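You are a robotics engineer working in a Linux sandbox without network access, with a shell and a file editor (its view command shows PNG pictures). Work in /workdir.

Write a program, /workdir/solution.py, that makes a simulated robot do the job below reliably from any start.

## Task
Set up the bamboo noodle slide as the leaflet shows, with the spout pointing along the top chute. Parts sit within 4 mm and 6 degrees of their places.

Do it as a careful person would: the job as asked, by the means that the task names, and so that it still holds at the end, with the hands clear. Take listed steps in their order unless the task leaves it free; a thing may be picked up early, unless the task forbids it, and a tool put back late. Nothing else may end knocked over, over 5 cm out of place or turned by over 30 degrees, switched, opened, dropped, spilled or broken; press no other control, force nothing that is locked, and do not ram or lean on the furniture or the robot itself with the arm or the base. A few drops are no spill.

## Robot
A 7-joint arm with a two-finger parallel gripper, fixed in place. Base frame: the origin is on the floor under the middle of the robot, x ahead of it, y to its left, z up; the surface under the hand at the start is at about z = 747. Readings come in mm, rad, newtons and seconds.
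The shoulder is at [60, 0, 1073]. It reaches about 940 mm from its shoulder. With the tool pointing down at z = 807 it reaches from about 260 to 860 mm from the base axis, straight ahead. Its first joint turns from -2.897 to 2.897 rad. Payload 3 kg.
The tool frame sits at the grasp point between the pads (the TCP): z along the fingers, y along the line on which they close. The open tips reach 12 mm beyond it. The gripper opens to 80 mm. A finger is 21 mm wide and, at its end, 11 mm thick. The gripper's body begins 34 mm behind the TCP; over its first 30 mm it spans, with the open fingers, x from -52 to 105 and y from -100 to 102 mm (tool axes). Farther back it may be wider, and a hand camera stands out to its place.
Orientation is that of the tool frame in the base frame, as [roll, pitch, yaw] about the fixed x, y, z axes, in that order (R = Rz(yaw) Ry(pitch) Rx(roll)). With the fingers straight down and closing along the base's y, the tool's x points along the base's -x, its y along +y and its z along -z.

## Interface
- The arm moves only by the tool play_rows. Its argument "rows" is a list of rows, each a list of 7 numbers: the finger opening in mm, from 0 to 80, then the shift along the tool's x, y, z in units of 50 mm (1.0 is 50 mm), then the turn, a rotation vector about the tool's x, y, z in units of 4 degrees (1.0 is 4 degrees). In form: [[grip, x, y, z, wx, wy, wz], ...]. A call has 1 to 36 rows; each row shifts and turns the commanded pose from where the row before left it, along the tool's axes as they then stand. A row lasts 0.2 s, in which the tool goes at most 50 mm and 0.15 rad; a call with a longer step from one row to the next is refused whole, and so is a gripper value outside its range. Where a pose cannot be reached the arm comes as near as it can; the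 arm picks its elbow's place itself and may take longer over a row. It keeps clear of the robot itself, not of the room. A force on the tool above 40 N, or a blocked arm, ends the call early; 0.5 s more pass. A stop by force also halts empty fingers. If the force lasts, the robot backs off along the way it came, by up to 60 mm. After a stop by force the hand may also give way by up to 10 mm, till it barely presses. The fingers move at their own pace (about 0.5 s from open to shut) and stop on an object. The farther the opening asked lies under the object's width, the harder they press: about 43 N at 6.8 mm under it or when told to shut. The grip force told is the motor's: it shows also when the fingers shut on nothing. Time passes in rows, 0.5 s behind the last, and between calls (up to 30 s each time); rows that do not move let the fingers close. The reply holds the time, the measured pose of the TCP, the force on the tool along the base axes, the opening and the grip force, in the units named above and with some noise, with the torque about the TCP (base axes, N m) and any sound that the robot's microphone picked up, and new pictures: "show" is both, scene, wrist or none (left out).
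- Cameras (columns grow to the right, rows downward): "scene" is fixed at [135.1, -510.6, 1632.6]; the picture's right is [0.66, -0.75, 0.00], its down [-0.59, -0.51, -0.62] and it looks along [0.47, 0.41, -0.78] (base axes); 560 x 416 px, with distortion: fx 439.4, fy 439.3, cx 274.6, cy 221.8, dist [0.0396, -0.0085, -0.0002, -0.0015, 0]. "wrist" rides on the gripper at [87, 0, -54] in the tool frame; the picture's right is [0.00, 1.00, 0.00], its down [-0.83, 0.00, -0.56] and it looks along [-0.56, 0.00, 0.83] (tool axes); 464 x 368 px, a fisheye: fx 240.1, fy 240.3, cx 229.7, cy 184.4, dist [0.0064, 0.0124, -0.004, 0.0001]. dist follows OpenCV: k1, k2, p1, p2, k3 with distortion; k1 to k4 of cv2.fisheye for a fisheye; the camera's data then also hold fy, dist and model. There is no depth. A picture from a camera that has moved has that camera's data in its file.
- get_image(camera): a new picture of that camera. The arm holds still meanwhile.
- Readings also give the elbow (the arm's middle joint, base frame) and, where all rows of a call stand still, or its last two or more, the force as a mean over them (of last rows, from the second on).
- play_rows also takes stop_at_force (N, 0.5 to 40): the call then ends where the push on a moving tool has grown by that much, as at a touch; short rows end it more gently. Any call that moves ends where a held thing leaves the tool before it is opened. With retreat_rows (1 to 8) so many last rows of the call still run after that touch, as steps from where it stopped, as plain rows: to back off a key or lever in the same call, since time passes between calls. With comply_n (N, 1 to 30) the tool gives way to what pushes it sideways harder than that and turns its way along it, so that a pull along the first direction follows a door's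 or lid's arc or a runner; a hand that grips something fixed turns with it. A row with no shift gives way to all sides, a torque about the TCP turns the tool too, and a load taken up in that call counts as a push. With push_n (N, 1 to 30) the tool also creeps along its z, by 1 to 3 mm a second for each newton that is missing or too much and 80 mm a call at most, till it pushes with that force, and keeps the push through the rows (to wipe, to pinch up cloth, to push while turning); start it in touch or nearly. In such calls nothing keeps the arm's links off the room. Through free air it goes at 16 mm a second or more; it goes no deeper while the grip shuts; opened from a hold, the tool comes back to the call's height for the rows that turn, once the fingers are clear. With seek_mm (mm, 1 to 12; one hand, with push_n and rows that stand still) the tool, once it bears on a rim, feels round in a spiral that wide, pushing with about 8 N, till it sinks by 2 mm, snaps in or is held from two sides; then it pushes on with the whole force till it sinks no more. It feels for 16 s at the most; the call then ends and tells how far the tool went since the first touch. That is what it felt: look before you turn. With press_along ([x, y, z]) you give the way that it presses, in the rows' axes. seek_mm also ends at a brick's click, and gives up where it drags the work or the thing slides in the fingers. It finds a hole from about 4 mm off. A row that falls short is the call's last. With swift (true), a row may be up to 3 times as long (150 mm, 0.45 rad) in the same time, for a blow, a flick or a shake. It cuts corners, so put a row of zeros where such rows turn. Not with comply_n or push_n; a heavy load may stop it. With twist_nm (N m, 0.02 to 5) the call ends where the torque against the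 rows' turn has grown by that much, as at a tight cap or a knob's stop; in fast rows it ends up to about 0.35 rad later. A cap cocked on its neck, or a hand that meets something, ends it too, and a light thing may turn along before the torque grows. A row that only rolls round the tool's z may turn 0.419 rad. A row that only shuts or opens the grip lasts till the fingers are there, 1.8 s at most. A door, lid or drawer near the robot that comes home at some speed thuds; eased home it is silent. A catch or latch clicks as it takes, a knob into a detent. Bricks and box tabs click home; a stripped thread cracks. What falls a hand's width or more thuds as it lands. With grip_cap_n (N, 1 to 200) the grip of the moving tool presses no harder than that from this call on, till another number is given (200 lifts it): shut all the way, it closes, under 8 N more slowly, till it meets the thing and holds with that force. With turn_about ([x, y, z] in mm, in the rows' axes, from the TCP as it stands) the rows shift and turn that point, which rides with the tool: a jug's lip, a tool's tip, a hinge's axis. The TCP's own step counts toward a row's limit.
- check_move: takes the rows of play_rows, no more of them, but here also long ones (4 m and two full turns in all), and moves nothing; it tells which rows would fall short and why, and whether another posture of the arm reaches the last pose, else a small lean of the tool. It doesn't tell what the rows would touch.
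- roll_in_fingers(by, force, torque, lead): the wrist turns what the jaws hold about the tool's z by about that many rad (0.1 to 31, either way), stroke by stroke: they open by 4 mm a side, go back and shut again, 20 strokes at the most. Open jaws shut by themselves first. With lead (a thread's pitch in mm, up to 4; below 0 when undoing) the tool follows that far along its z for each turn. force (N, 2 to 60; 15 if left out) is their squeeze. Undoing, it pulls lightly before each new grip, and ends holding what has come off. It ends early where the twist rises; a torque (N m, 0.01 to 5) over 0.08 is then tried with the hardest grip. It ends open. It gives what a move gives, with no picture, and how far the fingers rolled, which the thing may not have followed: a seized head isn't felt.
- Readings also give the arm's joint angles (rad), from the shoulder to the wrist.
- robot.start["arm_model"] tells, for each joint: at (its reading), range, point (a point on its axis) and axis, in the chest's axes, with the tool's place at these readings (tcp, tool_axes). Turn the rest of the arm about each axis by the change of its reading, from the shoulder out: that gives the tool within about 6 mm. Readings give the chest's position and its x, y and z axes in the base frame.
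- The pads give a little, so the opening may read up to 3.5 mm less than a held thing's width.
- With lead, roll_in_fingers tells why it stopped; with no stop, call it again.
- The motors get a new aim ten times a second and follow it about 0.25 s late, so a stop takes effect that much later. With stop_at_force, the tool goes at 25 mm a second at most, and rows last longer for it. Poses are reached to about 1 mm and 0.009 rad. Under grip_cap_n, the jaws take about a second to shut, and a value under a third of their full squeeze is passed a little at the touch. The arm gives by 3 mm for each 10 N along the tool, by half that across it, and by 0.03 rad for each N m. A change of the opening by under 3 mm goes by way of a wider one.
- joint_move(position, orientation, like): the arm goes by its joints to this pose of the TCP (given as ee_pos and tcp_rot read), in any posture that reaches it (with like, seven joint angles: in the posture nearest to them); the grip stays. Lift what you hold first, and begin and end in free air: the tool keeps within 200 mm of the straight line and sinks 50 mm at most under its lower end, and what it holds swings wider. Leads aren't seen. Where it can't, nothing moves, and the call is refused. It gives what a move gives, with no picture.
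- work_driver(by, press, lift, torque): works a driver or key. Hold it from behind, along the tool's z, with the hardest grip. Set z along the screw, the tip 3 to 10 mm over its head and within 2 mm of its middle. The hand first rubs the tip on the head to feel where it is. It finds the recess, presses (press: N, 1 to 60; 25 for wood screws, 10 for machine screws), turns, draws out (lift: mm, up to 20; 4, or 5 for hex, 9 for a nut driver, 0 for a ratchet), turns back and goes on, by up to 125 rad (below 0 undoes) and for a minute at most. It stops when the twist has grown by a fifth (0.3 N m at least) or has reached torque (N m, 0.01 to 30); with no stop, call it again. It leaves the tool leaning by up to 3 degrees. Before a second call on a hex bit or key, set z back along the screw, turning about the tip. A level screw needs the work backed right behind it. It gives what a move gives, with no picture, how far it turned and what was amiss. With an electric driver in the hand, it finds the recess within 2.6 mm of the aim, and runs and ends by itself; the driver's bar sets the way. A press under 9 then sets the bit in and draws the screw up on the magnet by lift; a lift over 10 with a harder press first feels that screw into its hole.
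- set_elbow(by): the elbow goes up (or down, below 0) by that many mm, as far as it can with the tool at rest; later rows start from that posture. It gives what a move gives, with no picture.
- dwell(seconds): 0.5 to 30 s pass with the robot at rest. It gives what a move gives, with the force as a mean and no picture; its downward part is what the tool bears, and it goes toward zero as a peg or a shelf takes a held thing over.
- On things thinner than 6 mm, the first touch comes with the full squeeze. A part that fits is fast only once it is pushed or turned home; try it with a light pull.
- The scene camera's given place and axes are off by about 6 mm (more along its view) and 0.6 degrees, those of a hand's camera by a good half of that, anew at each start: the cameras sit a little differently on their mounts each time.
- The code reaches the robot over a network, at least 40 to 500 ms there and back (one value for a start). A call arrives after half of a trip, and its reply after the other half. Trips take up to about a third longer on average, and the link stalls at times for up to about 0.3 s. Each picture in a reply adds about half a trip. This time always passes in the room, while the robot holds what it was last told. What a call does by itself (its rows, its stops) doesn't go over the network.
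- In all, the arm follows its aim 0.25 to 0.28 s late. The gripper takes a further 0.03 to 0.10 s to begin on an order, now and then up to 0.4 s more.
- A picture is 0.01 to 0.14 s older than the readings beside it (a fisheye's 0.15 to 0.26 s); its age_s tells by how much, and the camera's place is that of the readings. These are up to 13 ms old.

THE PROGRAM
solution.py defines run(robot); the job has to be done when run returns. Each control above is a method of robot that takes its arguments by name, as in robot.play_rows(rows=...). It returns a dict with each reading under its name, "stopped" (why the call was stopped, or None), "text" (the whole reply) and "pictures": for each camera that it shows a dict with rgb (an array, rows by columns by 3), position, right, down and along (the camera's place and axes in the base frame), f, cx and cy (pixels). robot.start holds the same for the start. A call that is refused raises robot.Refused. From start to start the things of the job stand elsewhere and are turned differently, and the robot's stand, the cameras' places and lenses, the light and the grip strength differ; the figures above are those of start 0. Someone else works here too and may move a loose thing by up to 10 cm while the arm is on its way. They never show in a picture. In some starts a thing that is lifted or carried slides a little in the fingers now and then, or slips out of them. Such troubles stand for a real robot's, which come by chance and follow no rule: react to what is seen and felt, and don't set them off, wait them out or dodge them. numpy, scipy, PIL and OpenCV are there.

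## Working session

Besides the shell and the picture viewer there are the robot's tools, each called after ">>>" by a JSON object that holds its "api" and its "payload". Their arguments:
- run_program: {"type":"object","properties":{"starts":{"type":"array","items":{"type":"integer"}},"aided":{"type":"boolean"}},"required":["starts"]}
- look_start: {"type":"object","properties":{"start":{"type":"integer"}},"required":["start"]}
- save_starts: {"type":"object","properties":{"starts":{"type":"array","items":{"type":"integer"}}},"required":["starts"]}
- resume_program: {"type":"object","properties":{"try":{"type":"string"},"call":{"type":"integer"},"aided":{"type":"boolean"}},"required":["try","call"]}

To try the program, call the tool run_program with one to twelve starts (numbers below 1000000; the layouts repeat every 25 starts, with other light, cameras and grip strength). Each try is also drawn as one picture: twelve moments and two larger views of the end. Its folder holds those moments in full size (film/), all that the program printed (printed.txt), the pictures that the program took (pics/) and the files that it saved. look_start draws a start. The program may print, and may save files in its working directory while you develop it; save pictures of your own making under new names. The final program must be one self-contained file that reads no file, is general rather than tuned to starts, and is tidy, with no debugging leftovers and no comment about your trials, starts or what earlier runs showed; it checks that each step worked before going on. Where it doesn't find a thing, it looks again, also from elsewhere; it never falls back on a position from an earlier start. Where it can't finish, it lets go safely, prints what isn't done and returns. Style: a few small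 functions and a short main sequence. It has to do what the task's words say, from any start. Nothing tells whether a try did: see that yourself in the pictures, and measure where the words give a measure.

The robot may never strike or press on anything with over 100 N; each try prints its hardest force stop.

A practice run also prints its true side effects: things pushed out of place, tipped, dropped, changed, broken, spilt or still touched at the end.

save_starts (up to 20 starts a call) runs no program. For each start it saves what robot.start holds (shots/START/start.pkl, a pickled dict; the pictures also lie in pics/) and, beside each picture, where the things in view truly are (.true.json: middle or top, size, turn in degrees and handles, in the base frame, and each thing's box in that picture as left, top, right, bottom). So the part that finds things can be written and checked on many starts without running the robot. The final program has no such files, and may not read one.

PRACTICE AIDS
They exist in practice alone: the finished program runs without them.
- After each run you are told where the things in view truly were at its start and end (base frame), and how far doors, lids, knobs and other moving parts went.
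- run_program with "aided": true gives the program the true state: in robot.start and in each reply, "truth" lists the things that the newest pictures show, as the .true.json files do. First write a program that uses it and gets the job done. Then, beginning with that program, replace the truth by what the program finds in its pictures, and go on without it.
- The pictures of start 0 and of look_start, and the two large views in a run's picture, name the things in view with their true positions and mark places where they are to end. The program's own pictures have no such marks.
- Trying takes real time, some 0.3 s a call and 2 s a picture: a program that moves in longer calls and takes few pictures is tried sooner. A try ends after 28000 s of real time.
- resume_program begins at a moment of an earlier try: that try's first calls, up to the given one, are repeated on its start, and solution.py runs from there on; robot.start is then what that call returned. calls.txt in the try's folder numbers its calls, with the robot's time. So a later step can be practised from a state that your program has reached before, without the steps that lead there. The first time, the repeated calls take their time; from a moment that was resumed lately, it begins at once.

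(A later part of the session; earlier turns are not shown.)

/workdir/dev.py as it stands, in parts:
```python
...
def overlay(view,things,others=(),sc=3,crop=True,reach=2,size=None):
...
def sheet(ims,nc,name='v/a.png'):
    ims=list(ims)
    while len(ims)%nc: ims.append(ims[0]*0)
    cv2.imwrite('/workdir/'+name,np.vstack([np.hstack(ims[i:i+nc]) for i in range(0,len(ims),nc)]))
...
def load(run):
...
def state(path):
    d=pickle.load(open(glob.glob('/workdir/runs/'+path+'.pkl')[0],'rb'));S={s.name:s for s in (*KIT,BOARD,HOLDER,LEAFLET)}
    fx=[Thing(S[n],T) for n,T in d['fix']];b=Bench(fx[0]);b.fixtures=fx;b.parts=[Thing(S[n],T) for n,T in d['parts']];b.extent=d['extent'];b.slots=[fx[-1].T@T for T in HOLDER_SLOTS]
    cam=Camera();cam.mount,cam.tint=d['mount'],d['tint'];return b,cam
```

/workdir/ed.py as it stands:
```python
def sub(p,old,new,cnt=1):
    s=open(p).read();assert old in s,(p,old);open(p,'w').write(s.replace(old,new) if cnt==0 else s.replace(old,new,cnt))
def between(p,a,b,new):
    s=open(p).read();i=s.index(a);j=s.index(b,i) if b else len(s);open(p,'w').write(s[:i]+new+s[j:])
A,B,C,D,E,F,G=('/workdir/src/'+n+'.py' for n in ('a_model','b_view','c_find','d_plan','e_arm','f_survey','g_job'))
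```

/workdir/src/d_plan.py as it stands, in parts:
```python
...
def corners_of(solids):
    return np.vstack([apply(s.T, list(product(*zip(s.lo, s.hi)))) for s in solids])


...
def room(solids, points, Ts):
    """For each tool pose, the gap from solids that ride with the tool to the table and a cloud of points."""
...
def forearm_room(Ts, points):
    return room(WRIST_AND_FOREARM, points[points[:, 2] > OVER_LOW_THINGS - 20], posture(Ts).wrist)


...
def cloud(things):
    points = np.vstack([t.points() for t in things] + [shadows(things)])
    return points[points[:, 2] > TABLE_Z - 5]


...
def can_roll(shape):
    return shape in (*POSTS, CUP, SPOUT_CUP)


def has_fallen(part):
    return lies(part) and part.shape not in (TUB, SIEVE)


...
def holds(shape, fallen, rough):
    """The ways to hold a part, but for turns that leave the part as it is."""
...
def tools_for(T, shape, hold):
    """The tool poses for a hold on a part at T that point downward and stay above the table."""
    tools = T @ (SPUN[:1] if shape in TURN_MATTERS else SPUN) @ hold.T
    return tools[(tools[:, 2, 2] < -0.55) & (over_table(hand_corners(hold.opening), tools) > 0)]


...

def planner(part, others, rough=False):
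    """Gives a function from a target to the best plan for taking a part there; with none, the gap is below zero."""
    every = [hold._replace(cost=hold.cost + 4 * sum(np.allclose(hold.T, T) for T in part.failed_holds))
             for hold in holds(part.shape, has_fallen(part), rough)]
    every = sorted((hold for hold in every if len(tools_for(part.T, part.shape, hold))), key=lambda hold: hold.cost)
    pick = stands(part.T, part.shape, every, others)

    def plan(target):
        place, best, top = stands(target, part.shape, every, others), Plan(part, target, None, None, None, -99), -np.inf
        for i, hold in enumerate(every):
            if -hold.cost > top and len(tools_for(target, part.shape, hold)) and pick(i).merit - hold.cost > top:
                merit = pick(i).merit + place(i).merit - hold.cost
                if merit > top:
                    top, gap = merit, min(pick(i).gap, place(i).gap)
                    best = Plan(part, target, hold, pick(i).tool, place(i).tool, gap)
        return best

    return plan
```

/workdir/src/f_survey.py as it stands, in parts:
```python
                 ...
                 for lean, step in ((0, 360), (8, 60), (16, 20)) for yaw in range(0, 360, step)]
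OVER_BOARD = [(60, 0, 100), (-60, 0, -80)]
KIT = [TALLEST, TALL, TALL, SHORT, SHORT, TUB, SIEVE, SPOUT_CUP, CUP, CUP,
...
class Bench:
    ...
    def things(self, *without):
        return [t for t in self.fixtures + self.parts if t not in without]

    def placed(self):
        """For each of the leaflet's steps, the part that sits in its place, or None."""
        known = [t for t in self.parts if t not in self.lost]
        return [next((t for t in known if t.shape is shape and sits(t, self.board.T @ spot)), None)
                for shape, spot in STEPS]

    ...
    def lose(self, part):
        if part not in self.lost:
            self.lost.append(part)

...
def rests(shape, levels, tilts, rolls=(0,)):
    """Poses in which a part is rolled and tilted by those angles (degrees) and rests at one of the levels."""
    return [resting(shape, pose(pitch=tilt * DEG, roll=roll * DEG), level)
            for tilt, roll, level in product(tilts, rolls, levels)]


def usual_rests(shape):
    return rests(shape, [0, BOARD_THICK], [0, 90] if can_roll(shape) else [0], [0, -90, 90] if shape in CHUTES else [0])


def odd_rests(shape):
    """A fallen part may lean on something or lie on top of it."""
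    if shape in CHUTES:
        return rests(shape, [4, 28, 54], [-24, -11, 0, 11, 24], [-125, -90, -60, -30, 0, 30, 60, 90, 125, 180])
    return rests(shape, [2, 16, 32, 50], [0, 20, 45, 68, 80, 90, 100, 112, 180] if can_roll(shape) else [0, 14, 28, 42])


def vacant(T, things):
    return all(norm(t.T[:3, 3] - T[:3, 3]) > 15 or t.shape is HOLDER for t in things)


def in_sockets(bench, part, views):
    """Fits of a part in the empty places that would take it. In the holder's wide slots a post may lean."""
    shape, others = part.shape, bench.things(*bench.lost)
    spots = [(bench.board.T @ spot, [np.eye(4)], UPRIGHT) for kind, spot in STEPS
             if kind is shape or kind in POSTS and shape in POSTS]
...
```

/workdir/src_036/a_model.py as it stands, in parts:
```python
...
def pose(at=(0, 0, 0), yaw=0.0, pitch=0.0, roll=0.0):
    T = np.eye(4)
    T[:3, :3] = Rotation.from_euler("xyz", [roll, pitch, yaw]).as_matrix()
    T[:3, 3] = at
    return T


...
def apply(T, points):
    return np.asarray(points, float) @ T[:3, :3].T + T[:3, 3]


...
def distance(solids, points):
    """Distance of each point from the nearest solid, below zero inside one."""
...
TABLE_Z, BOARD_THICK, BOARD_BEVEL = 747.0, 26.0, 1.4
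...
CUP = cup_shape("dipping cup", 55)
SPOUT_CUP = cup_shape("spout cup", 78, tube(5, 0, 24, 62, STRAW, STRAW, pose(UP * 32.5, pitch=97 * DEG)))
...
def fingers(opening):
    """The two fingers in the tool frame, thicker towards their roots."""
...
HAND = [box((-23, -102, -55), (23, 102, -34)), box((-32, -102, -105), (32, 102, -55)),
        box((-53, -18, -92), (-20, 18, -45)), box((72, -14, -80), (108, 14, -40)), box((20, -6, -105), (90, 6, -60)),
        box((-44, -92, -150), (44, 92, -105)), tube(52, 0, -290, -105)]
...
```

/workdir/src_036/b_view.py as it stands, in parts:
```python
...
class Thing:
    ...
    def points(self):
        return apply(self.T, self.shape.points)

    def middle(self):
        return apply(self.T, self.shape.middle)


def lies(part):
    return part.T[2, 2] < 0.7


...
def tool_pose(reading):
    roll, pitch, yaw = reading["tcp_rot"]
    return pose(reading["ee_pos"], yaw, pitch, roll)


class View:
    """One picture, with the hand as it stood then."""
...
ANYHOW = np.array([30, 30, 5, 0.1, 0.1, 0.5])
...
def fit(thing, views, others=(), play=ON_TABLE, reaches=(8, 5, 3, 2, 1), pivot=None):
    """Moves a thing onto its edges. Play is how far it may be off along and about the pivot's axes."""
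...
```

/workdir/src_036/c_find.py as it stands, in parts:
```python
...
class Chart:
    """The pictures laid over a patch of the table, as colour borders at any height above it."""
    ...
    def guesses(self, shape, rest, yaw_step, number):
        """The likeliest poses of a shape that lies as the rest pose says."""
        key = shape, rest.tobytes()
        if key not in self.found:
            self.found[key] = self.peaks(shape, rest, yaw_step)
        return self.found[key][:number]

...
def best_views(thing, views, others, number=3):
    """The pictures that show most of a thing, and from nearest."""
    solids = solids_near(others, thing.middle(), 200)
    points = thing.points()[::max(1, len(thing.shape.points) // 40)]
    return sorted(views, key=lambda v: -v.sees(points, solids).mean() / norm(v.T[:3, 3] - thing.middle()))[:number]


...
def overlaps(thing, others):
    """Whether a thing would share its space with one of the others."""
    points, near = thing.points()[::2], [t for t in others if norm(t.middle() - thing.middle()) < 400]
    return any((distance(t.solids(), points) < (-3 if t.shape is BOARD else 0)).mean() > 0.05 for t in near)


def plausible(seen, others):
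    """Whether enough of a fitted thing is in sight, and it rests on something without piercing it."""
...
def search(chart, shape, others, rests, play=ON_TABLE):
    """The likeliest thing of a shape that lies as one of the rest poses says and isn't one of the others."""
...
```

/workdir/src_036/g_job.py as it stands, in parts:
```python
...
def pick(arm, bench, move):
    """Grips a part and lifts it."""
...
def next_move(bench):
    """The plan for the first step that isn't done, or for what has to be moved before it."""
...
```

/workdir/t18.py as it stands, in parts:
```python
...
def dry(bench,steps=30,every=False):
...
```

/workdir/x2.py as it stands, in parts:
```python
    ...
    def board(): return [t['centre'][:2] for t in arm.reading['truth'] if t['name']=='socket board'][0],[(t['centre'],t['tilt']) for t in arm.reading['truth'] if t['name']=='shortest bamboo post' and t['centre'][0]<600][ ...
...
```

```bash
cd /workdir; sed -n 651,815p runs/040_start122/trace.txt | cut -c1-170 | sed 's/the force on the tool changed by as much as was asked.*//' | awk 'NR<75 || NR>150'
```

```text
INJECT board belief 44 3.5 -10
CARRY #353 long chute [-222    9    0] to [-360   40    0] gap 17 pick [157. -12.] place [-42. -12.] cost 6.7
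  #354 n30  [214.7 608.8 990.3] F [0.3 0.4 0.7] w 70.0   
  #355 n7  [218.7 610.3 847. ] F [-0.1 -0.1  0.1] w 70.0 pic187  
    sight 1.02/277 est-true [ 1.3 -1.  -0.3] tilt 0.0/0 yaw 0.5
  #356 n3  [219.8 605.  822.2] F [-0.3  0.6  0.8] w 70.0 pic188  
    sight 1.01/215 est-true [ 1.4 -1.3 -0.6] tilt 0.0/0 yaw 0.5
  #357 n10 {'stop_at_force': 8} [222.8 599.5 793.3] F [ 0.1 -0.1 -0.3] w 70.0 pic189  
    sight 0.95/146 est-true [ 1.5 -1.2 -0.4] tilt 0.0/0 yaw 0.6
  #358 n1  [222.7 599.4 793.2] F [ 0.6 -0.8 -0.4] w 47.2   
  #359 n4  [223.5 598.8 822.6] F [ 0.3 -0.3 -0.7] w 47.2   
  #360 n33  [ 164.3  729.1 1036.1] F [-0.3 -0.1  0.1] w 47.2   
  #361 n2  [ 164.4  728.9 1035.8] F [-0.3  0.5 -1.3] w 47.2 pic190  
    measure 0.80/149 d [-0.1 -0.7  0.3 -0.2  0.2  0.2] est-true [ 0.6 -0.5 -1.7] tilt 0.4/0 yaw 0.4
  #362 n13  [165.5 733.  828.4] F [-0.2  0.5 -0.4] w 47.2 pic191  
    measure 0.98/149 d [ 0.1 -0.3 -0.5 -0.4 -0.  -0.1] est-true [ 0.9 -0.7 -1.7] tilt 0.5/0 yaw -0.0
    board 0.00/7 [ 0.  0.  0.  0.  0. -0.] est-true [-38.6  15.3  -0.7] tilt 0.0/0 yaw -10.3
  #363 n3  [166.3 730.5 825. ] F [-0.3 -0.7 -0.1] w 47.2 pic192  
    measure 0.98/150 d [-0.   0.4  0.1 -0.4  0.  -0.1] est-true [ 0.5  0.1 -1.1] tilt 0.4/1 yaw -0.0
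    board 0.00/7 [ 0.  0.  0.  0.  0. -0.] est-true [-38.6  15.3  -0.7] tilt 0.0/0 yaw -10.3
  #364 n3  [165.6 729.4 821.9] F [-0.9  0.2 -0.8] w 47.2 pic193  
    measure 0.98/149 d [-0.1 -0.4  0.2 -0.3 -0.  -0.1] est-true [ 1.  -0.2 -1.5] tilt 0.7/1 yaw 0.0
    board 0.00/6 [ 0.  0.  0.  0.  0. -0.] est-true [-38.6  15.3  -0.7] tilt 0.0/0 yaw -10.3
  #365 n3  [165.3 730.1 819.2] F [-0.6 -0.2 -0.7] w 47.2 pic194  
    measure 0.98/150 d [-0.1  0.1  0.2 -0.3 -0.  -0.1] est-true [ 0.6 -0.4 -1.4] tilt 0.4/2 yaw 0.3
    board 0.00/6 [ 0.  0.  0.  0.  0. -0.] est-true [-38.6  15.3  -0.7] tilt 0.0/0 yaw -10.3
  #366 n14 {'stop_at_force': 5, 'comply_n': 1.5} [165.7 730.4 793. ] F [-0.6 -0.9  0.2] w 47.2  stopped in row 14: 
    insert True [ 0.5  0.1 -1.9]
  #367 n1  [165.8 730.4 793. ] F [-1.1 -0.1  0.6] w 70.0   
  #368 n7  [172.  720.6 847. ] F [-1.4  0.2  0.5] w 70.0 pic195  
    board 0.20/18 [ 0.  0.  0.  0.  0. -0.] est-true [-38.6  15.3  -0.7] tilt 0.0/0 yaw -10.3
    sight 1.01/270 est-true [ 1.1 -0.9 -0.5] tilt 0.0/0 yaw -0.1
CARRY #368 long chute [-360   40    0] to [  0  75 158] gap 30 pick [-48.  -0.] place [84. -0.] cost 5.4
  #369 n4  [118.  698.5 862.3] F [-0.5  0.8 -0.8] w 72.3   
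  #370 n3  [118.2 698.8 843.6] F [ 0.6 -0.2 -0.4] w 72.3 pic196  
    sight 0.99/319 est-true [ 0.5 -1.5 -0.7] tilt 0.0/0 yaw -0.1
  #371 n3  [119.1 699.1 816.9] F [ 0.1 -0.5 -0.1] w 72.3 pic197  
    sight 1.00/287 est-true [ 0.1 -1.3 -0.7] tilt 0.0/0 yaw -0.1
  #372 n10 {'stop_at_force': 8} [118.6 697.7 786.4] F [-0.4 -0.2  0.6] w 72.3 pic198  
    sight 0.98/179 est-true [ 0.2 -1.2 -0.4] tilt 0.0/0 yaw -0.2
  #373 n1  [118.5 697.8 786.4] F [-0.5  0.  -0.1] w 49.1   
  #374 n4  [119.  697.9 817.2] F [-0.2  0.2 -1.1] w 49.1   
  #375 n21  [ 444.   424.5 1028.2] F [ 0.3 -0.1 -1. ] w 49.1   
  #376 n2  [ 443.7  424.9 1027.9] F [-0.1  0.  -0.4] w 49.1 pic199  
    measure 0.92/203 d [ 0.6  0.3  0.4 -0.3  4.2 -0. ] est-true [ 0.9 -2.2 -1.1] tilt 4.2/4 yaw -0.6
  #377 n3  [446.7 421.9 982.6] F [-0.7  0.  -1. ] w 49.1   
  #378 n2  [446.6 421.8 982.5] F [ 0.2 -0.2 -1.8] w 49.1 pic200  
    measure 0.94/203 d [-0.2  0.   0.4 -0.1 -0.   0. ] est-true [ 0.8 -1.8 -1.1] tilt 0.1/0 yaw -0.0
  #379 n3  [445.8 421.4 976. ] F [-0.6  0.1  0.1] w 49.1 pic201  
    measure 0.94/203 d [ 0.2  0.2  0.2 -0.1 -0.  -0. ] est-true [ 0.9 -2.5 -0.8] tilt 0.2/0 yaw 0.0
    board 0.00/0 [ 0.  0.  0.  0.  0. -0.] est-true [-38.6  15.3  -0.7] tilt 0.0/0 yaw -10.3
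  #380 n3  [445.7 421.6 971.1] F [ 0.6 -0.1 -1.4] w 49.1 pic202  
    measure 0.90/203 d [ 0.2 -0.2 -0.6 -0.1  0.1  0. ] est-true [ 1.5 -2.1 -1.3] tilt 0.3/0 yaw -0.5
    board 0.00/0 [ 0.  0.  0.  0.  0. -0.] est-true [-38.6  15.3  -0.7] tilt 0.0/0 yaw -10.3
  #381 n3  [446.4 421.9 966.7] F [-0.6  0.3 -1.9] w 49.1 pic203  
    measure 0.95/203 d [-0.   0.1  0.3 -0.1  0.   0. ] est-true [ 1.  -1.8 -1. ] tilt 0.3/0 yaw -0.5
    board 0.00/0 [ 0.  0.  0.  0.  0. -0.] est-true [-38.6  15.3  -0.7] tilt 0.0/0 yaw -10.3
  #382 n3  [446.8 422.  963.4] F [-0.7 -0.8 -0.1] w 49.1 pic204  
    measure 0.95/204 d [-0.2  0.1 -0.2 -0.1 -0.  -0.1] est-true [ 0.9 -1.8 -0.9] tilt 0.2/1 yaw 0.0
    board 0.00/0 [ 0.  0.  0.  0.  0. -0.] est-true [-38.6  15.3  -0.7] tilt 0.0/0 yaw -10.3
  #383 n12 {'stop_at_force': 5, 'comply_n': 1.5} [447.5 423.6 945.6] F [-0.1  0.   1.1] w 49.1  stopped in row 12: 
    insert True [ 1.3  0.8 -0.1]
  #384 n2  [447.4 423.5 945.6] F [-0.2  0.5  0.6] w 49.1 pic205  
    measure 0.93/183 d [ 0.3 -0.1 -0.2 -0.  -3.3  0.1] est-true [ 1.3 -2.1 -1.1] tilt 4.9/5 yaw 0.1
    board 0.12/21 [ 0.  0.  0.  0.  0. -0.] est-true [-38.6  15.3  -0.7] tilt 0.0/0 yaw -10.3
  #385 n6 {'comply_n': 2} [447.1 423.1 965.4] F [ 0.4  0.3 -1.6] w 49.1   
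  #386 n4  [446.6 422.7 975.4] F [ 0.3 -0.1 -1.8] w 49.1 pic206  
    measure 0.94/183 d [-0.1  0.   0.4 -0.  -0.  -0. ] est-true [ 1.1 -2.1 -1.1] tilt 0.2/1 yaw -0.3
    board 0.00/3 [ 0.  0.  0.  0.  0. -0.] est-true [-38.6  15.3  -0.7] tilt 0.0/0 yaw -10.3
  #387 n3  [446.4 422.8 969.9] F [-0.4 -0.2 -1. ] w 49.1 pic207  
    measure 0.91/183 d [ 0.4 -0.1 -0.2 -0.   0.   0. ] est-true [ 1.3 -2.2 -1.4] tilt 0.2/1 yaw -0.3
    board 0.00/4 [ 0.  0.  0.  0.  0. -0.] est-true [-38.6  15.3  -0.7] tilt 0.0/0 yaw -10.3
  #388 n15 {'stop_at_force': 5, 'comply_n': 1.5} [445.5 424.3 941.6] F [ 0.2  0.2 -0.1] w 49.1   
    insert True [-0.2  1.2 -4.1]
  #420 n3  [447.9 421.2 962.5] F [-0.7 -0.2  0.5] w 49.1 pic228  
    measure 0.97/150 d [ 0.2  0.3 -0.2  0.   0.  -0.1] est-true [ 0.9 -1.9 -1.3] tilt 0.1/1 yaw -0.2
    board 0.24/23 [ 0.  0.  0.  0.  0. -0.] est-true [-38.6  15.3  -0.7] tilt 0.0/0 yaw -10.3
  #421 n11 {'stop_at_force': 5, 'comply_n': 1.5} [448.5 421.5 943.6] F [-0.3 -0.6  0.8] w 49.1  stopped in row 11: 
    insert True [ 0.9  0.3 -1.5]
  #422 n2  [448.5 421.4 943.6] F [ 0.6  0.1 -0.1] w 49.1 pic229  
    measure 0.96/150 d [-0.3 -0.   0.   0.  -0.1  0. ] est-true [ 0.4 -2.5 -1.3] tilt 0.0/1 yaw -0.2
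    board 0.06/24 [ 0.  0.  0.  0.  0. -0.] est-true [-38.6  15.3  -0.7] tilt 0.0/0 yaw -10.3
  #423 n1  [448.5 421.4 943.6] F [-0.6 -0.2 -1.2] w 72.1   
  #424 n7  [446.8 420.6 998. ] F [-0.2 -0.2  0. ] w 72.1 pic230  
    board 0.17/369 [ 0.  0.  0.  0.  0. -0.] est-true [-38.6  15.3  -0.7] tilt 0.0/0 yaw -10.3
MISHAP the long chute isn't where it was (last fit 0.20/247)
  #425 n4  [ 447.   420.3 1037.8] F [-0.5 -0.6 -0.5] w 72.1   
  #426 n14  [382.1 430.5 986.7] F [0.  0.2 1.3] w 79.9   
  #427 n3  [382.4 430.5 986.6] F [ 0.2 -0.2 -0.3] w 79.9 pic231  
```

```bash
cd /workdir; cat t66.py; ls runs/040_start123/*.pkl | tail -8; ls runs/040_start123/pics | wc -l; grep -n "#38[0-9]" runs/040_start123/trace.txt | cut -c1-150; python - <<'EOF'
import pickle
L=pickle.load(open('/workdir/runs/040_start123/log.pkl','rb'))
for k in (383,385,387):
    print([t for t in L[k][2].get('truth',[]) if 'spout' in t['name']])
EOF
```

```text
from t18 import *
for a in sys.argv[1:]:
    b,cam=state(a);t=time.time();print(a,' | '.join(dry(b,every=True)[:9]),round(time.time()-t),'s',flush=True)
runs/040_start123/state403.pkl
runs/040_start123/state423.pkl
runs/040_start123/state46.pkl
runs/040_start123/state59.pkl
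runs/040_start123/state67.pkl
runs/040_start123/state73.pkl
runs/040_start123/state86.pkl
runs/040_start123/state99.pkl
454
708:  #380 n26  [ 551.2 -395.4 1013. ] F [ 0.1 -0.8  1.5] w 0.2  stopped in row 7: the held thing left the tool; the commanded pose is now the measure
710:  #381 n4  [ 550.3 -395.6 1051.1] F [0.  0.9 0. ] w 0.2   
711:  #382 n4  [ 513.4 -367.7  986. ] F [ 0.4  1.2 -0.2] w 80.2   
712:  #383 n3  [ 513.8 -368.7  987. ] F [ 1.3 -0.5  0.9] w 80.2 pic202  
713:  #384 n12  [ 516.8 -424.2  986.3] F [ 0.2  0.  -0.2] w 80.2   
714:  #385 n3  [ 516.5 -424.5  987.2] F [-1.3 -0.2  0.8] w 80.2 pic203  
715:  #386 n22  [ 567.7 -353.5  986.9] F [-0.3  0.   0. ] w 80.2   
716:  #387 n3  [ 567.7 -353.5  986.9] F [-0.2 -1.2 -0.8] w 80.2 pic204  
718:FIND #387 spout cup lost [([539, -49, 18], 90)] [472 -12 198] est-true [ 16.3  65.8 218.6] tilt 0.3/90 yaw 18.8
719:  #388 n27  [ 539.7  462.2 1050.8] F [ 1.2 -0.9 -0.8] w 80.2   
720:  #389 n3  [ 537.6  462.9 1047.7] F [ 0.5 -0.5 -0.3] w 80.2 pic205  
[{'name': 'bamboo spout cup', 'centre': [516.0, -463.0, 765.0], 'size': [86.0, 48.0, 78.0], 'yaw': 167.0, 'tilt': 90, 'foot_top_z': [728.0, 801.0]}]
[{'name': 'bamboo spout cup', 'centre': [516.0, -463.0, 765.0], 'size': [86.0, 48.0, 78.0], 'yaw': 167.0, 'tilt': 90, 'foot_top_z': [728.0, 801.0]}]
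[{'name': 'bamboo spout cup', 'centre': [516.0, -463.0, 765.0], 'size': [86.0, 48.0, 78.0], 'yaw': 167.0, 'tilt': 90, 'foot_top_z': [728.0, 801.0]}]
```

```bash
cd /workdir; for s in 120 121 122 123 125 126 127; do awk -v s=$s '/^CARRY/{c=($0~/long chute/);if(c)printf "\n%s %s %s: ",s,$2,$NF} c&&/measure/{gsub(/[\[\]]/," ");for(i=1;i<=NF;i++)if($i=="d"){printf "%s ",$(i+5)}}' runs/040_start$s/trace.txt | cut -c1-120; done
```

```text
120 #274 8.4: -0.1 0. -0. 0. 
120 #296 6.0: 0.1 0. -0.1 0.1 
120 #325 6.1: -0.2 -0.1 -0. 0.1 
120 #339 5.4: 0.1 0. 0. 0.1 -0.1 

121 #281 5.4: 0.5 0.1 0. -0. 0. -0. 
121 #315 6.0: 0.1 -0. 0. 0. -0.1 
121 #344 10.0: 0.1 -0.1 -0. -0. 

122 #324 5.4: -0.1 0.1 -0. 0. 
122 #353 6.7: 0.2 -0. 0. -0. -0. 
122 #368 5.4: 4.2 -0. -0. 0.1 0. -0. -3.3 -0. 0. -4.2 -0.1 2.9 -0.1 -4.4 0. 0.1 -2.8 -0. 0. -3.7 4. 0.1 -3.2 0. 0. -4. -
122 #553 2.5: -0. 0. 0. -0. 0. 
122 #582 22.9: 1.9 0.2 -0.1 0. 0.1 -0.1 
122 #613 5.4: 0.1 0. 0. -0.1 
122 #642 5.4: 0.1 0. 0. 0. 

123 #285 5.4: 2.5 -0. 0. 4.3 -0.1 0.1 0. 0. -0.1 
123 #314 6.0: 0.3 -0. -0. 0. 0. 
123 #343 6.1: 0.5 -0.1 0.2 -0. 0. -0.1 
123 #359 5.4: 0.1 0. -0. -0. 

125 #309 5.4: 0.1 -0. 0.1 -0. -0. 0. 
125 #333 6.0: -0. 0.1 0. -0. 
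125 #362 5.4: 0.1 -0. 0. -0.1 

126 #403 8.4: 0. 0. -0. 0.1 
126 #445 12.5: -0. -0.1 0. 0. 

127 #326 5.4: 0. -0. -0. 0.1 
127 #378 9.1: 0.3 -0. 0. 0.1 
```

```bash
cd /workdir; cat > t80.py <<'EOF'
from dev import *
L=load('040_start123');b,cam=state('040_start123/state380') if glob.glob('runs/040_start123/state380.pkl') else state('040_start123/state381')
views=[View(L[k][2],'wrist',cam) for k in (383,385,387)]
part=[t for t in b.parts if t.shape is SPOUT_CUP][0];b.lose(part);others=b.things(part);spot=part.middle()
chart=Chart(views,pose((*spot[:2],TABLE_Z)),220,220)
print('spot',spot)
for rest in usual_rests(SPOUT_CUP):
    yaw_step=360 if rest[2,2]**2>.999 else min(500/SPOUT_CUP.size,12)
    print('rest',rest[:3].round(1).tolist())
    for g in islice((g for g in chart.guesses(SPOUT_CUP,rest,yaw_step,40) if not overlaps(g,others)),4):
        f=fit(g,best_views(g,views,others),others,ANYHOW,(8,5,3,2))
        print('  ',g.middle(),f.thing.middle(),round(f.support,2),f.count,plausible(f,others),f.thing.points()[:,2].min()-TABLE_Z)
s=search(chart,SPOUT_CUP,others,usual_rests(SPOUT_CUP),ANYHOW);print(s.support,s.count,s.thing and s.thing.T)
s=search(chart,SPOUT_CUP,others,odd_rests(SPOUT_CUP),ANYHOW);print(s.support,s.count,s.thing and s.thing.T)
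sheet([np.ascontiguousarray(cv2.resize(v.lens['rgb'][::-1,::-1,::-1],None,fx=1.4,fy=1.4)) for v in views],3)
EOF
ls runs/040_start123/state38*; python t80.py
```

```text
runs/040_start123/state381.pkl
spot [ 551.27 -395.27  983.95]
rest [[1.0, 0.0, 0.0, 0.0], [0.0, 1.0, 0.0, 0.0], [0.0, 0.0, 1.0, 0.5]]
   [ 338.77 -307.77  786.55] [ 335.97 -311.73  788.22] 0.05 449 True 0.4291694666171679
   [ 501.27 -420.27  786.55] [ 501.52 -420.05  787.96] 0.06 586 True -0.058101708445406075
   [ 451.27 -445.27  786.55] [ 453.13 -437.52  780.64] 0.06 546 False -8.740346093793619
   [ 518.77 -430.27  786.55] [ 519.63 -425.62  792.78] 0.06 587 True 5.323589238231193
rest [[1.0, 0.0, 0.0, 0.0], [0.0, 1.0, 0.0, 0.0], [0.0, 0.0, 1.0, 26.6]]
   [ 511.27 -415.27  812.55] [ 507.14 -419.23  812.85] 0.09 588 False 23.67079223125438
   [ 356.27 -305.27  812.55] [ 353.97 -308.97  811.87] 0.06 453 False 24.062578823103195
   [ 548.77 -432.77  812.55] [ 544.38 -438.21  811.17] 0.12 581 False 21.337246250201133
   [ 341.27 -307.77  812.55] [ 347.43 -312.42  813.88] 0.06 451 False 25.311140450409766
rest [[0.0, 0.0, 1.0, -39.0], [0.0, 1.0, 0.0, 0.0], [-1.0, 0.0, 0.0, 62.1]]
   [ 521.27 -462.77  809.15] [ 522.6  -463.29  803.49] 0.15 461 True -5.438235620494538
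   [ 523.77 -450.27  809.15] [ 524.55 -455.35  803.07] 0.22 384 False -6.402108096541042
   [ 563.77 -447.77  809.15] [ 563.51 -444.42  813.69] 0.09 480 True 3.6538287327223316
   [ 498.77 -465.27  809.15] [ 498.45 -462.13  807.35] 0.12 313 True -1.7791074153061572
rest [[0.0, 0.0, 1.0, -39.0], [0.0, 1.0, 0.0, 0.0], [-1.0, 0.0, 0.0, 88.1]]
   [ 511.27 -460.27  835.15] [ 511.5  -458.89  833.03] 0.09 456 False 24.009151655228266
   [ 516.27 -440.27  835.15] [ 516.51 -446.42  830.24] 0.13 388 False 22.22213752500943
   [ 528.77 -432.77  835.15] [ 526.47 -434.35  833.18] 0.16 342 False 24.18397006176167
   [ 528.77 -420.27  835.15] [ 527.91 -423.34  838.68] 0.11 345 False 29.316773214449995
0.2697189932310411 463 [[  -0.76    0.6    -0.25  534.84]
 [   0.15   -0.21   -0.97 -427.74]
 [  -0.64   -0.77    0.07  792.65]
 [   0.      0.      0.      1.  ]]
0.23903737773219488 514 [[  -0.57   -0.81    0.14  521.85]
 [   0.24   -0.01    0.97 -484.79]
 [  -0.78    0.59    0.2   792.79]
 [   0.      0.      0.      1.  ]]
```

View /workdir/v/a.png

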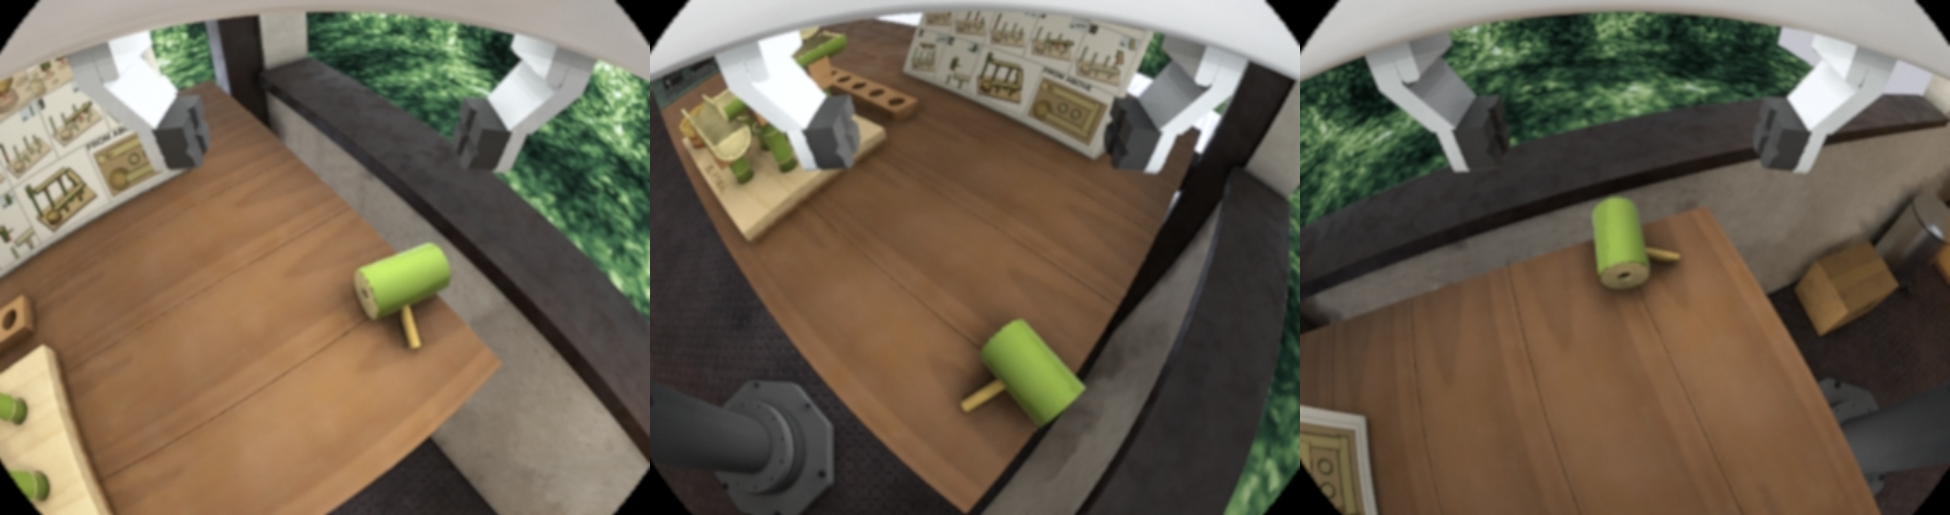

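```bash
cd /workdir; awk '/CARRY #181/{p=1} p{print; n++} n>14{exit}' runs/040_start124/trace.txt | cut -c1-170; cat > t81.py <<'EOF'
from t18 import *
L=load('040_start124');b,cam=state('040_start124/state181')
part=[t for t in b.parts if t.shape is CUP and lies(t)][0];part.moves=4
m=next_move(b);print(m.gap,m.hold.opening,m.hold.T.round(2),m.pick.round(2))
pts=cloud(b.things(part))
for name,T in (('pick',m.pick),('place',m.place)):
    print(name,room(fingers(m.hold.opening),pts,[T]),room(HAND,pts,[T]),forearm_room([T],pts),[ (apply(T,corners_of([s]))[:,2].min()-TABLE_Z).round(1) for s in HAND+fingers(m.hold.opening)])
for k in (184,185):
    T=tool_pose(L[k][2]);print(k,T[:3,3],L[k][2]['wrist_force'],L[k][2]['moment'],[ (apply(T,corners_of([s]))[:,2].min()-TABLE_Z).round(1) for s in HAND+fingers(m.hold.opening)],distance(placed(HAND+fingers(m.hold.opening),T),part.points()).min())
for k in range(184,330):
    r=L[k][2]
    if r['stopped']: print(k,np.array(r['ee_pos']),r['wrist_force'],r['moment'])
sheet([np.ascontiguousarray(cv2.resize(L[k][2]['pictures']['wrist']['rgb'][::-1,::-1,::-1],None,fx=1.2,fy=1.2)) for k in (183,184,185)],3)
EOF
python t81.py
```

```text
CARRY #181 dipping cup [346 -91  24] lying to [60  3  8] gap 1 pick [ 89. -54.] place [184.  36.] cost 9.5
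  #182 n31  [ 569.4 -296.5  855.6] F [ 0.2 -0.2  0.3] w 70.2   
  #183 n3  [ 568.2 -296.7  827.1] F [-0.3 -0.1  0.9] w 70.2 pic90  
    sight 0.94/76 est-true [ 0.8  0.1 -0.7] tilt 89.7/90
  #184 n3  [ 568.2 -297.9  798.6] F [-0.4  0.3 -0.4] w 70.2 pic91  
    sight 0.92/76 est-true [ 1.4  0.  -2.3] tilt 89.8/90
  #185 n10 {'stop_at_force': 8} [ 569.8 -298.4  776.7] F [-0.2  0.1  1. ] w 70.2 pic92 stopped in row 8: the force on the tool changed by as much as was asked; the comman
MISHAP stopped in row 8: the force on the tool changed by as much as was asked; the commanded pose now lies on the row's line, as far along as the tool got (last fit 0.92
  #186 n4  [ 568.8 -298.1  816.8] F [-0.1 -0.3  0.7] w 70.2   
  #187 n22  [ 520.6 -290.2  987. ] F [-1.  -0.2 -0.5] w 80.1   
  #188 n3  [ 520.8 -290.4  987.5] F [-0.3 -0.5 -0.1] w 80.1 pic93  
  #189 n12  [ 528.4 -345.5  987.9] F [0.5 0.1 0.4] w 80.1   
  #190 n3  [ 529.7 -345.9  988. ] F [-1.3 -0.7 -0.4] w 80.1 pic94  
  #191 n22  [ 571.6 -268.3  987.5] F [-0.3  0.   0. ] w 80.1   
  #192 n3  [ 571.7 -268.2  987.5] F [0.3 0.8 1. ] w 80.1 pic95  
1.0235170486218053 70 [[-0.81  0.    0.59 -2.  ]
 [ 0.    1.    0.    0.  ]
 [-0.59  0.   -0.81 45.  ]
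 [ 0.    0.    0.    1.  ]] [[  -0.28   -0.88   -0.39  568.61]
 [  -0.52    0.48   -0.71 -297.19]
 [   0.81    0.     -0.59  772.92]
 [   0.      0.      0.      1.  ]]
pick [10.36] [9.4] [30.] [np.float64(27.2), np.float64(32.3), np.float64(9.4), np.float64(107.7), np.float64(77.3), np.float64(51.9), np.float64(45.4), np.float64(10.4), np.float64(17.4), np.float64(24.4), np.float64(30.9), np.float64(10.4), np.float64(17.4), np.float64(24.5), np.float64(30.9)]
place [0.64] [1.02] [30.] [np.float64(67.0), np.float64(78.7), np.float64(101.2), np.float64(21.9), np.float64(48.6), np.float64(112.1), np.float64(107.4), np.float64(37.1), np.float64(46.8), np.float64(56.5), np.float64(65.4), np.float64(37.1), np.float64(46.8), np.float64(56.5), np.float64(65.4)]
184 [ 568.2 -297.9  798.6] [-0.4, 0.3, -0.4] [-0.02, 0.0, 0.03] [np.float64(52.6), np.float64(57.7), np.float64(35.3), np.float64(133.3), np.float64(103.1), np.float64(77.6), np.float64(71.4), np.float64(36.2), np.float64(43.3), np.float64(50.4), np.float64(56.9), np.float64(35.8), np.float64(42.9), np.float64(49.9), np.float64(56.4)] 13.310851605666263
185 [ 569.8 -298.4  776.7] [-0.2, 0.1, 1.0] [0.14, 0.04, 0.02] [np.float64(31.0), np.float64(36.2), np.float64(13.7), np.float64(111.3), np.float64(81.4), np.float64(56.2), np.float64(49.9), np.float64(14.2), np.float64(21.4), np.float64(28.5), np.float64(35.0), np.float64(14.0), np.float64(21.1), np.float64(28.2), np.float64(34.7)] 9.22696834632877
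185 [ 569.8 -298.4  776.7] [-0.2, 0.1, 1.0] [0.14, 0.04, 0.02]
196 [ 568.8 -297.6  776.1] [0.2, 0.3, 0.1] [0.0, -0.03, -0.05]
207 [ 569.5 -297.8  776. ] [1.2, -0.4, 0.7] [0.03, -0.02, 0.03]
218 [ 569.  -297.3  776.7] [-0.4, -0.8, 2.6] [0.24, 0.08, 0.04]
229 [ 568.7 -297.1  775.9] [0.2, 0.4, 0.4] [0.02, 0.0, -0.02]
240 [ 569.6 -296.9  776.4] [0.3, 0.2, 0.9] [0.03, -0.03, 0.0]
251 [ 569.3 -297.5  776.7] [0.8, 0.8, -0.1] [0.01, 0.01, -0.01]
262 [ 569.3 -297.8  775.3] [-0.2, -0.1, -0.2] [0.03, -0.02, 0.02]
273 [ 568.7 -297.7  777. ] [0.6, -0.3, 0.4] [0.04, 0.0, -0.01]
284 [ 569.1 -296.7  776.8] [-0.2, 0.1, 0.3] [-0.02, 0.03, -0.02]
295 [ 569.  -296.6  777. ] [0.8, -0.7, 0.1] [-0.01, 0.01, -0.02]
306 [ 568.7 -297.8  776.3] [-0.6, -0.2, -0.2] [0.02, 0.0, 0.02]
317 [ 568.8 -297.9  776.7] [-0.2, -0.7, 0.8] [0.09, -0.05, 0.04]
328 [ 569.1 -296.5  776.2] [-0.3, 0.4, 0.8] [-0.02, 0.01, -0.03]
```

View /workdir/v/a.png

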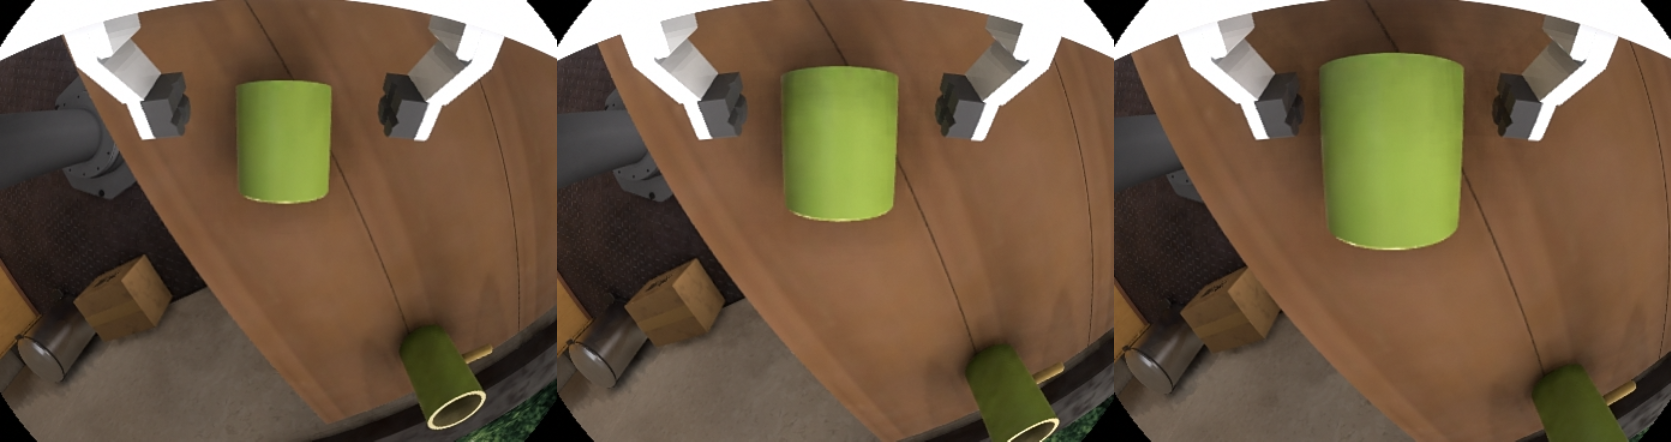

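```bash
cd /workdir; ls runs/040_start124/film; grep -E "^(185|196|207|218|229|240|251|262|273|284|295|306|317|328) " runs/040_start124/calls.txt
```

```text
00_0s.png
01_23s.png
02_90s.png
03_115s.png
04_165s.png
05_212s.png
06_298s.png
07_372s.png
08_528s.png
09_660s.png
10_862s.png
11_924s.png
185 501.1 s play_rows
196 533.4 s play_rows
207 565.8 s play_rows
218 598.8 s play_rows
229 631.2 s play_rows
240 663.3 s play_rows
251 695.3 s play_rows
262 727.8 s play_rows
273 759.6 s play_rows
284 791.5 s play_rows
295 823.7 s play_rows
306 855.8 s play_rows
317 888.7 s play_rows
328 921.1 s play_rows
```

View /workdir/runs/040_start124/film.png

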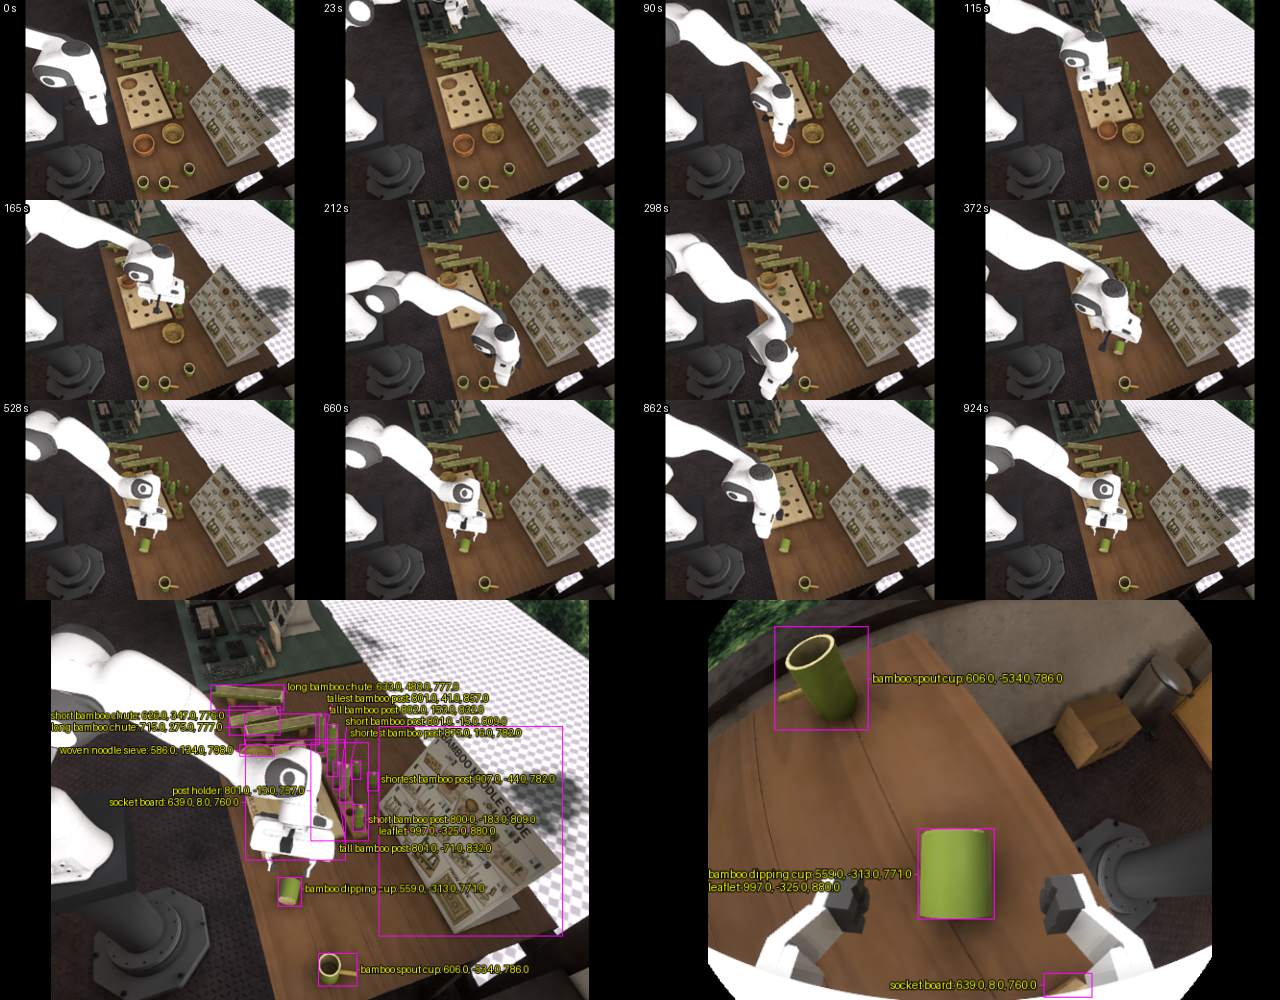

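```bash
cd /workdir; cat > _e.py <<'EOF'
from ed import *
between(F,'def usual_rests','def vacant','''def usual_rests(shape):
    """Standing or on its side, on the table or the board."""
    levels = [0, BOARD_THICK]
    if shape is SPOUT_CUP:
        return rests(shape, levels, [0]) + rests(shape, levels, [ON_SPOUT], [-90, 90])
    return rests(shape, levels, [0, 90] if can_roll(shape) else [0], [0, -90, 90] if shape in CHUTES else [0])


def odd_rests(shape):
    """A fallen part may lean on something or lie on top of it."""
    if shape in CHUTES:
        return rests(shape, [4, 28, 54], [-24, -11, 0, 11, 24], [-125, -90, -60, -30, 0, 30, 60, 90, 125, 180])
    levels, tips = [2, 16, 32, 50], np.array([0, 20, 45, 68, 80, 90, 100, 112, 180])
    if shape is SPOUT_CUP:
        return rests(shape, levels, [0], np.union1d(tips, -tips[:-1])) + rests(shape, levels, -tips[1:-1])
    return rests(shape, levels, tips if can_roll(shape) else [0, 14, 28, 42])


''')
sub(F,'OVER_BOARD = [','ON_SPOUT = 18  # degrees that the spout dips when its cup lies on the table\nOVER_BOARD = [')
sub(D,'''    every = [hold._replace(cost=hold.cost + 4 * sum(np.allclose(hold.T, T) for T in part.failed_holds))
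             for hold in holds(part.shape, has_fallen(part), rough)]
    every = sorted((hold for hold in every if len(tools_for(part.T, part.shape, hold))), key=lambda hold: hold.cost)
''','''    every = sorted(usable_holds(part, rough), key=lambda hold: hold.cost)
''')
sub(D,'def planner(','''def usable_holds(part, rough):
    """The holds that suit a part as it lies. One that has failed costs more, and after a second time it is out."""
    for hold in holds(part.shape, has_fallen(part), rough):
        failures = sum(np.allclose(hold.T, T) for T in part.failed_holds)
        if failures < 2 and len(tools_for(part.T, part.shape, hold)):
            yield hold._replace(cost=hold.cost + 4 * failures)


def planner(''')
EOF
python _e.py; rm _e.py; sed -i 's/^sheet.*//' t80.py; cat >> t80.py <<'EOF'
s=search(chart,SPOUT_CUP,others,usual_rests(SPOUT_CUP),ANYHOW)
sheet([overlay(v,[s.thing],size=(500,400)) for v in views],3)
part.T=s.thing.T;b.lost.clear()
import t18
t=time.time();print(t18.dry(state('040_start123/state381')[0],steps=0))
pickle.dump(part.T,open('spoutT.pkl','wb'))
EOF
time python t80.py
```

```text
spot [ 551.27 -395.27  983.95]
rest [[1.0, 0.0, 0.0, 0.0], [0.0, 1.0, 0.0, 0.0], [0.0, 0.0, 1.0, 0.5]]
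   [ 338.77 -307.77  786.55] [ 335.97 -311.73  788.22] 0.05 449 True 0.4291694666171679
   [ 501.27 -420.27  786.55] [ 501.52 -420.05  787.96] 0.06 586 True -0.058101708445406075
   [ 451.27 -445.27  786.55] [ 453.13 -437.52  780.64] 0.06 546 False -8.740346093793619
   [ 518.77 -430.27  786.55] [ 519.63 -425.62  792.78] 0.06 587 True 5.323589238231193
rest [[1.0, 0.0, 0.0, 0.0], [0.0, 1.0, 0.0, 0.0], [0.0, 0.0, 1.0, 26.6]]
   [ 511.27 -415.27  812.55] [ 507.14 -419.23  812.85] 0.09 588 False 23.67079223125438
   [ 356.27 -305.27  812.55] [ 353.97 -308.97  811.87] 0.06 453 False 24.062578823103195
   [ 548.77 -432.77  812.55] [ 544.38 -438.21  811.17] 0.12 581 False 21.337246250201133
   [ 341.27 -307.77  812.55] [ 347.43 -312.42  813.88] 0.06 451 False 25.311140450409766
rest [[1.0, -0.3, 0.0, -0.0], [0.0, 0.0, 1.0, -39.0], [-0.3, -1.0, 0.0, 23.9]]
   [ 533.77 -467.77  770.9 ] [ 534.25 -467.82  770.62] 0.86 483 True -0.8537690849620958
rest [[1.0, -0.3, 0.0, -0.0], [0.0, 0.0, 1.0, -39.0], [-0.3, -1.0, 0.0, 49.9]]
   [ 526.27 -465.27  796.9 ] [ 532.3  -467.3   776.33] 0.44 476 True 1.9526360743029727
   [ 528.77 -450.27  796.9 ] [ 534.16 -467.63  771.08] 0.82 483 True -0.13640298478640034
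   [ 506.27 -437.77  796.9 ] [ 509.41 -444.82  790.91] 0.13 380 False 17.728223220461814
   [ 561.27 -452.77  796.9 ] [ 560.48 -457.26  797.09] 0.05 452 False 26.058384428108184
rest [[1.0, 0.3, 0.0, -0.0], [0.0, 0.0, -1.0, 39.0], [-0.3, 1.0, 0.0, 23.9]]
   [ 533.77 -467.77  770.9 ] [ 534.21 -467.85  770.49] 0.44 564 True -1.2876757251431172
   [ 538.77 -447.77  770.9 ] [ 538.97 -445.95  771.94] 0.2 564 True -0.34956414517012036
rest [[1.0, 0.3, 0.0, -0.0], [0.0, 0.0, -1.0, 39.0], [-0.3, 1.0, 0.0, 49.9]]
   [ 528.77 -447.77  796.9 ] [ 529.22 -448.83  795.57] 0.19 525 False 23.222389011213068
   [ 506.27 -440.27  796.9 ] [ 507.35 -442.62  795.13] 0.07 437 False 22.95865996330997
   [ 558.77 -455.27  796.9 ] [ 559.25 -457.64  793.52] 0.06 477 False 22.24166655135525
   [ 501.27 -477.77  796.9 ] [ 501.83 -480.29  787.97] 0.13 398 False 14.237117367121755
0.8636738031691911 481 [[  -0.93    0.29   -0.23  543.24]
 [   0.21   -0.08   -0.97 -429.89]
 [  -0.3    -0.95    0.01  770.03]
 [   0.      0.      0.      1.  ]]
0.8612978585232445 483 [[  -0.93    0.29   -0.23  543.24]
 [   0.22   -0.08   -0.97 -429.89]
 [  -0.3    -0.95    0.02  769.99]
 [   0.      0.      0.      1.  ]]
['...']
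real	1m12.678s
user	1m12.578s
sys	0m0.260s
```

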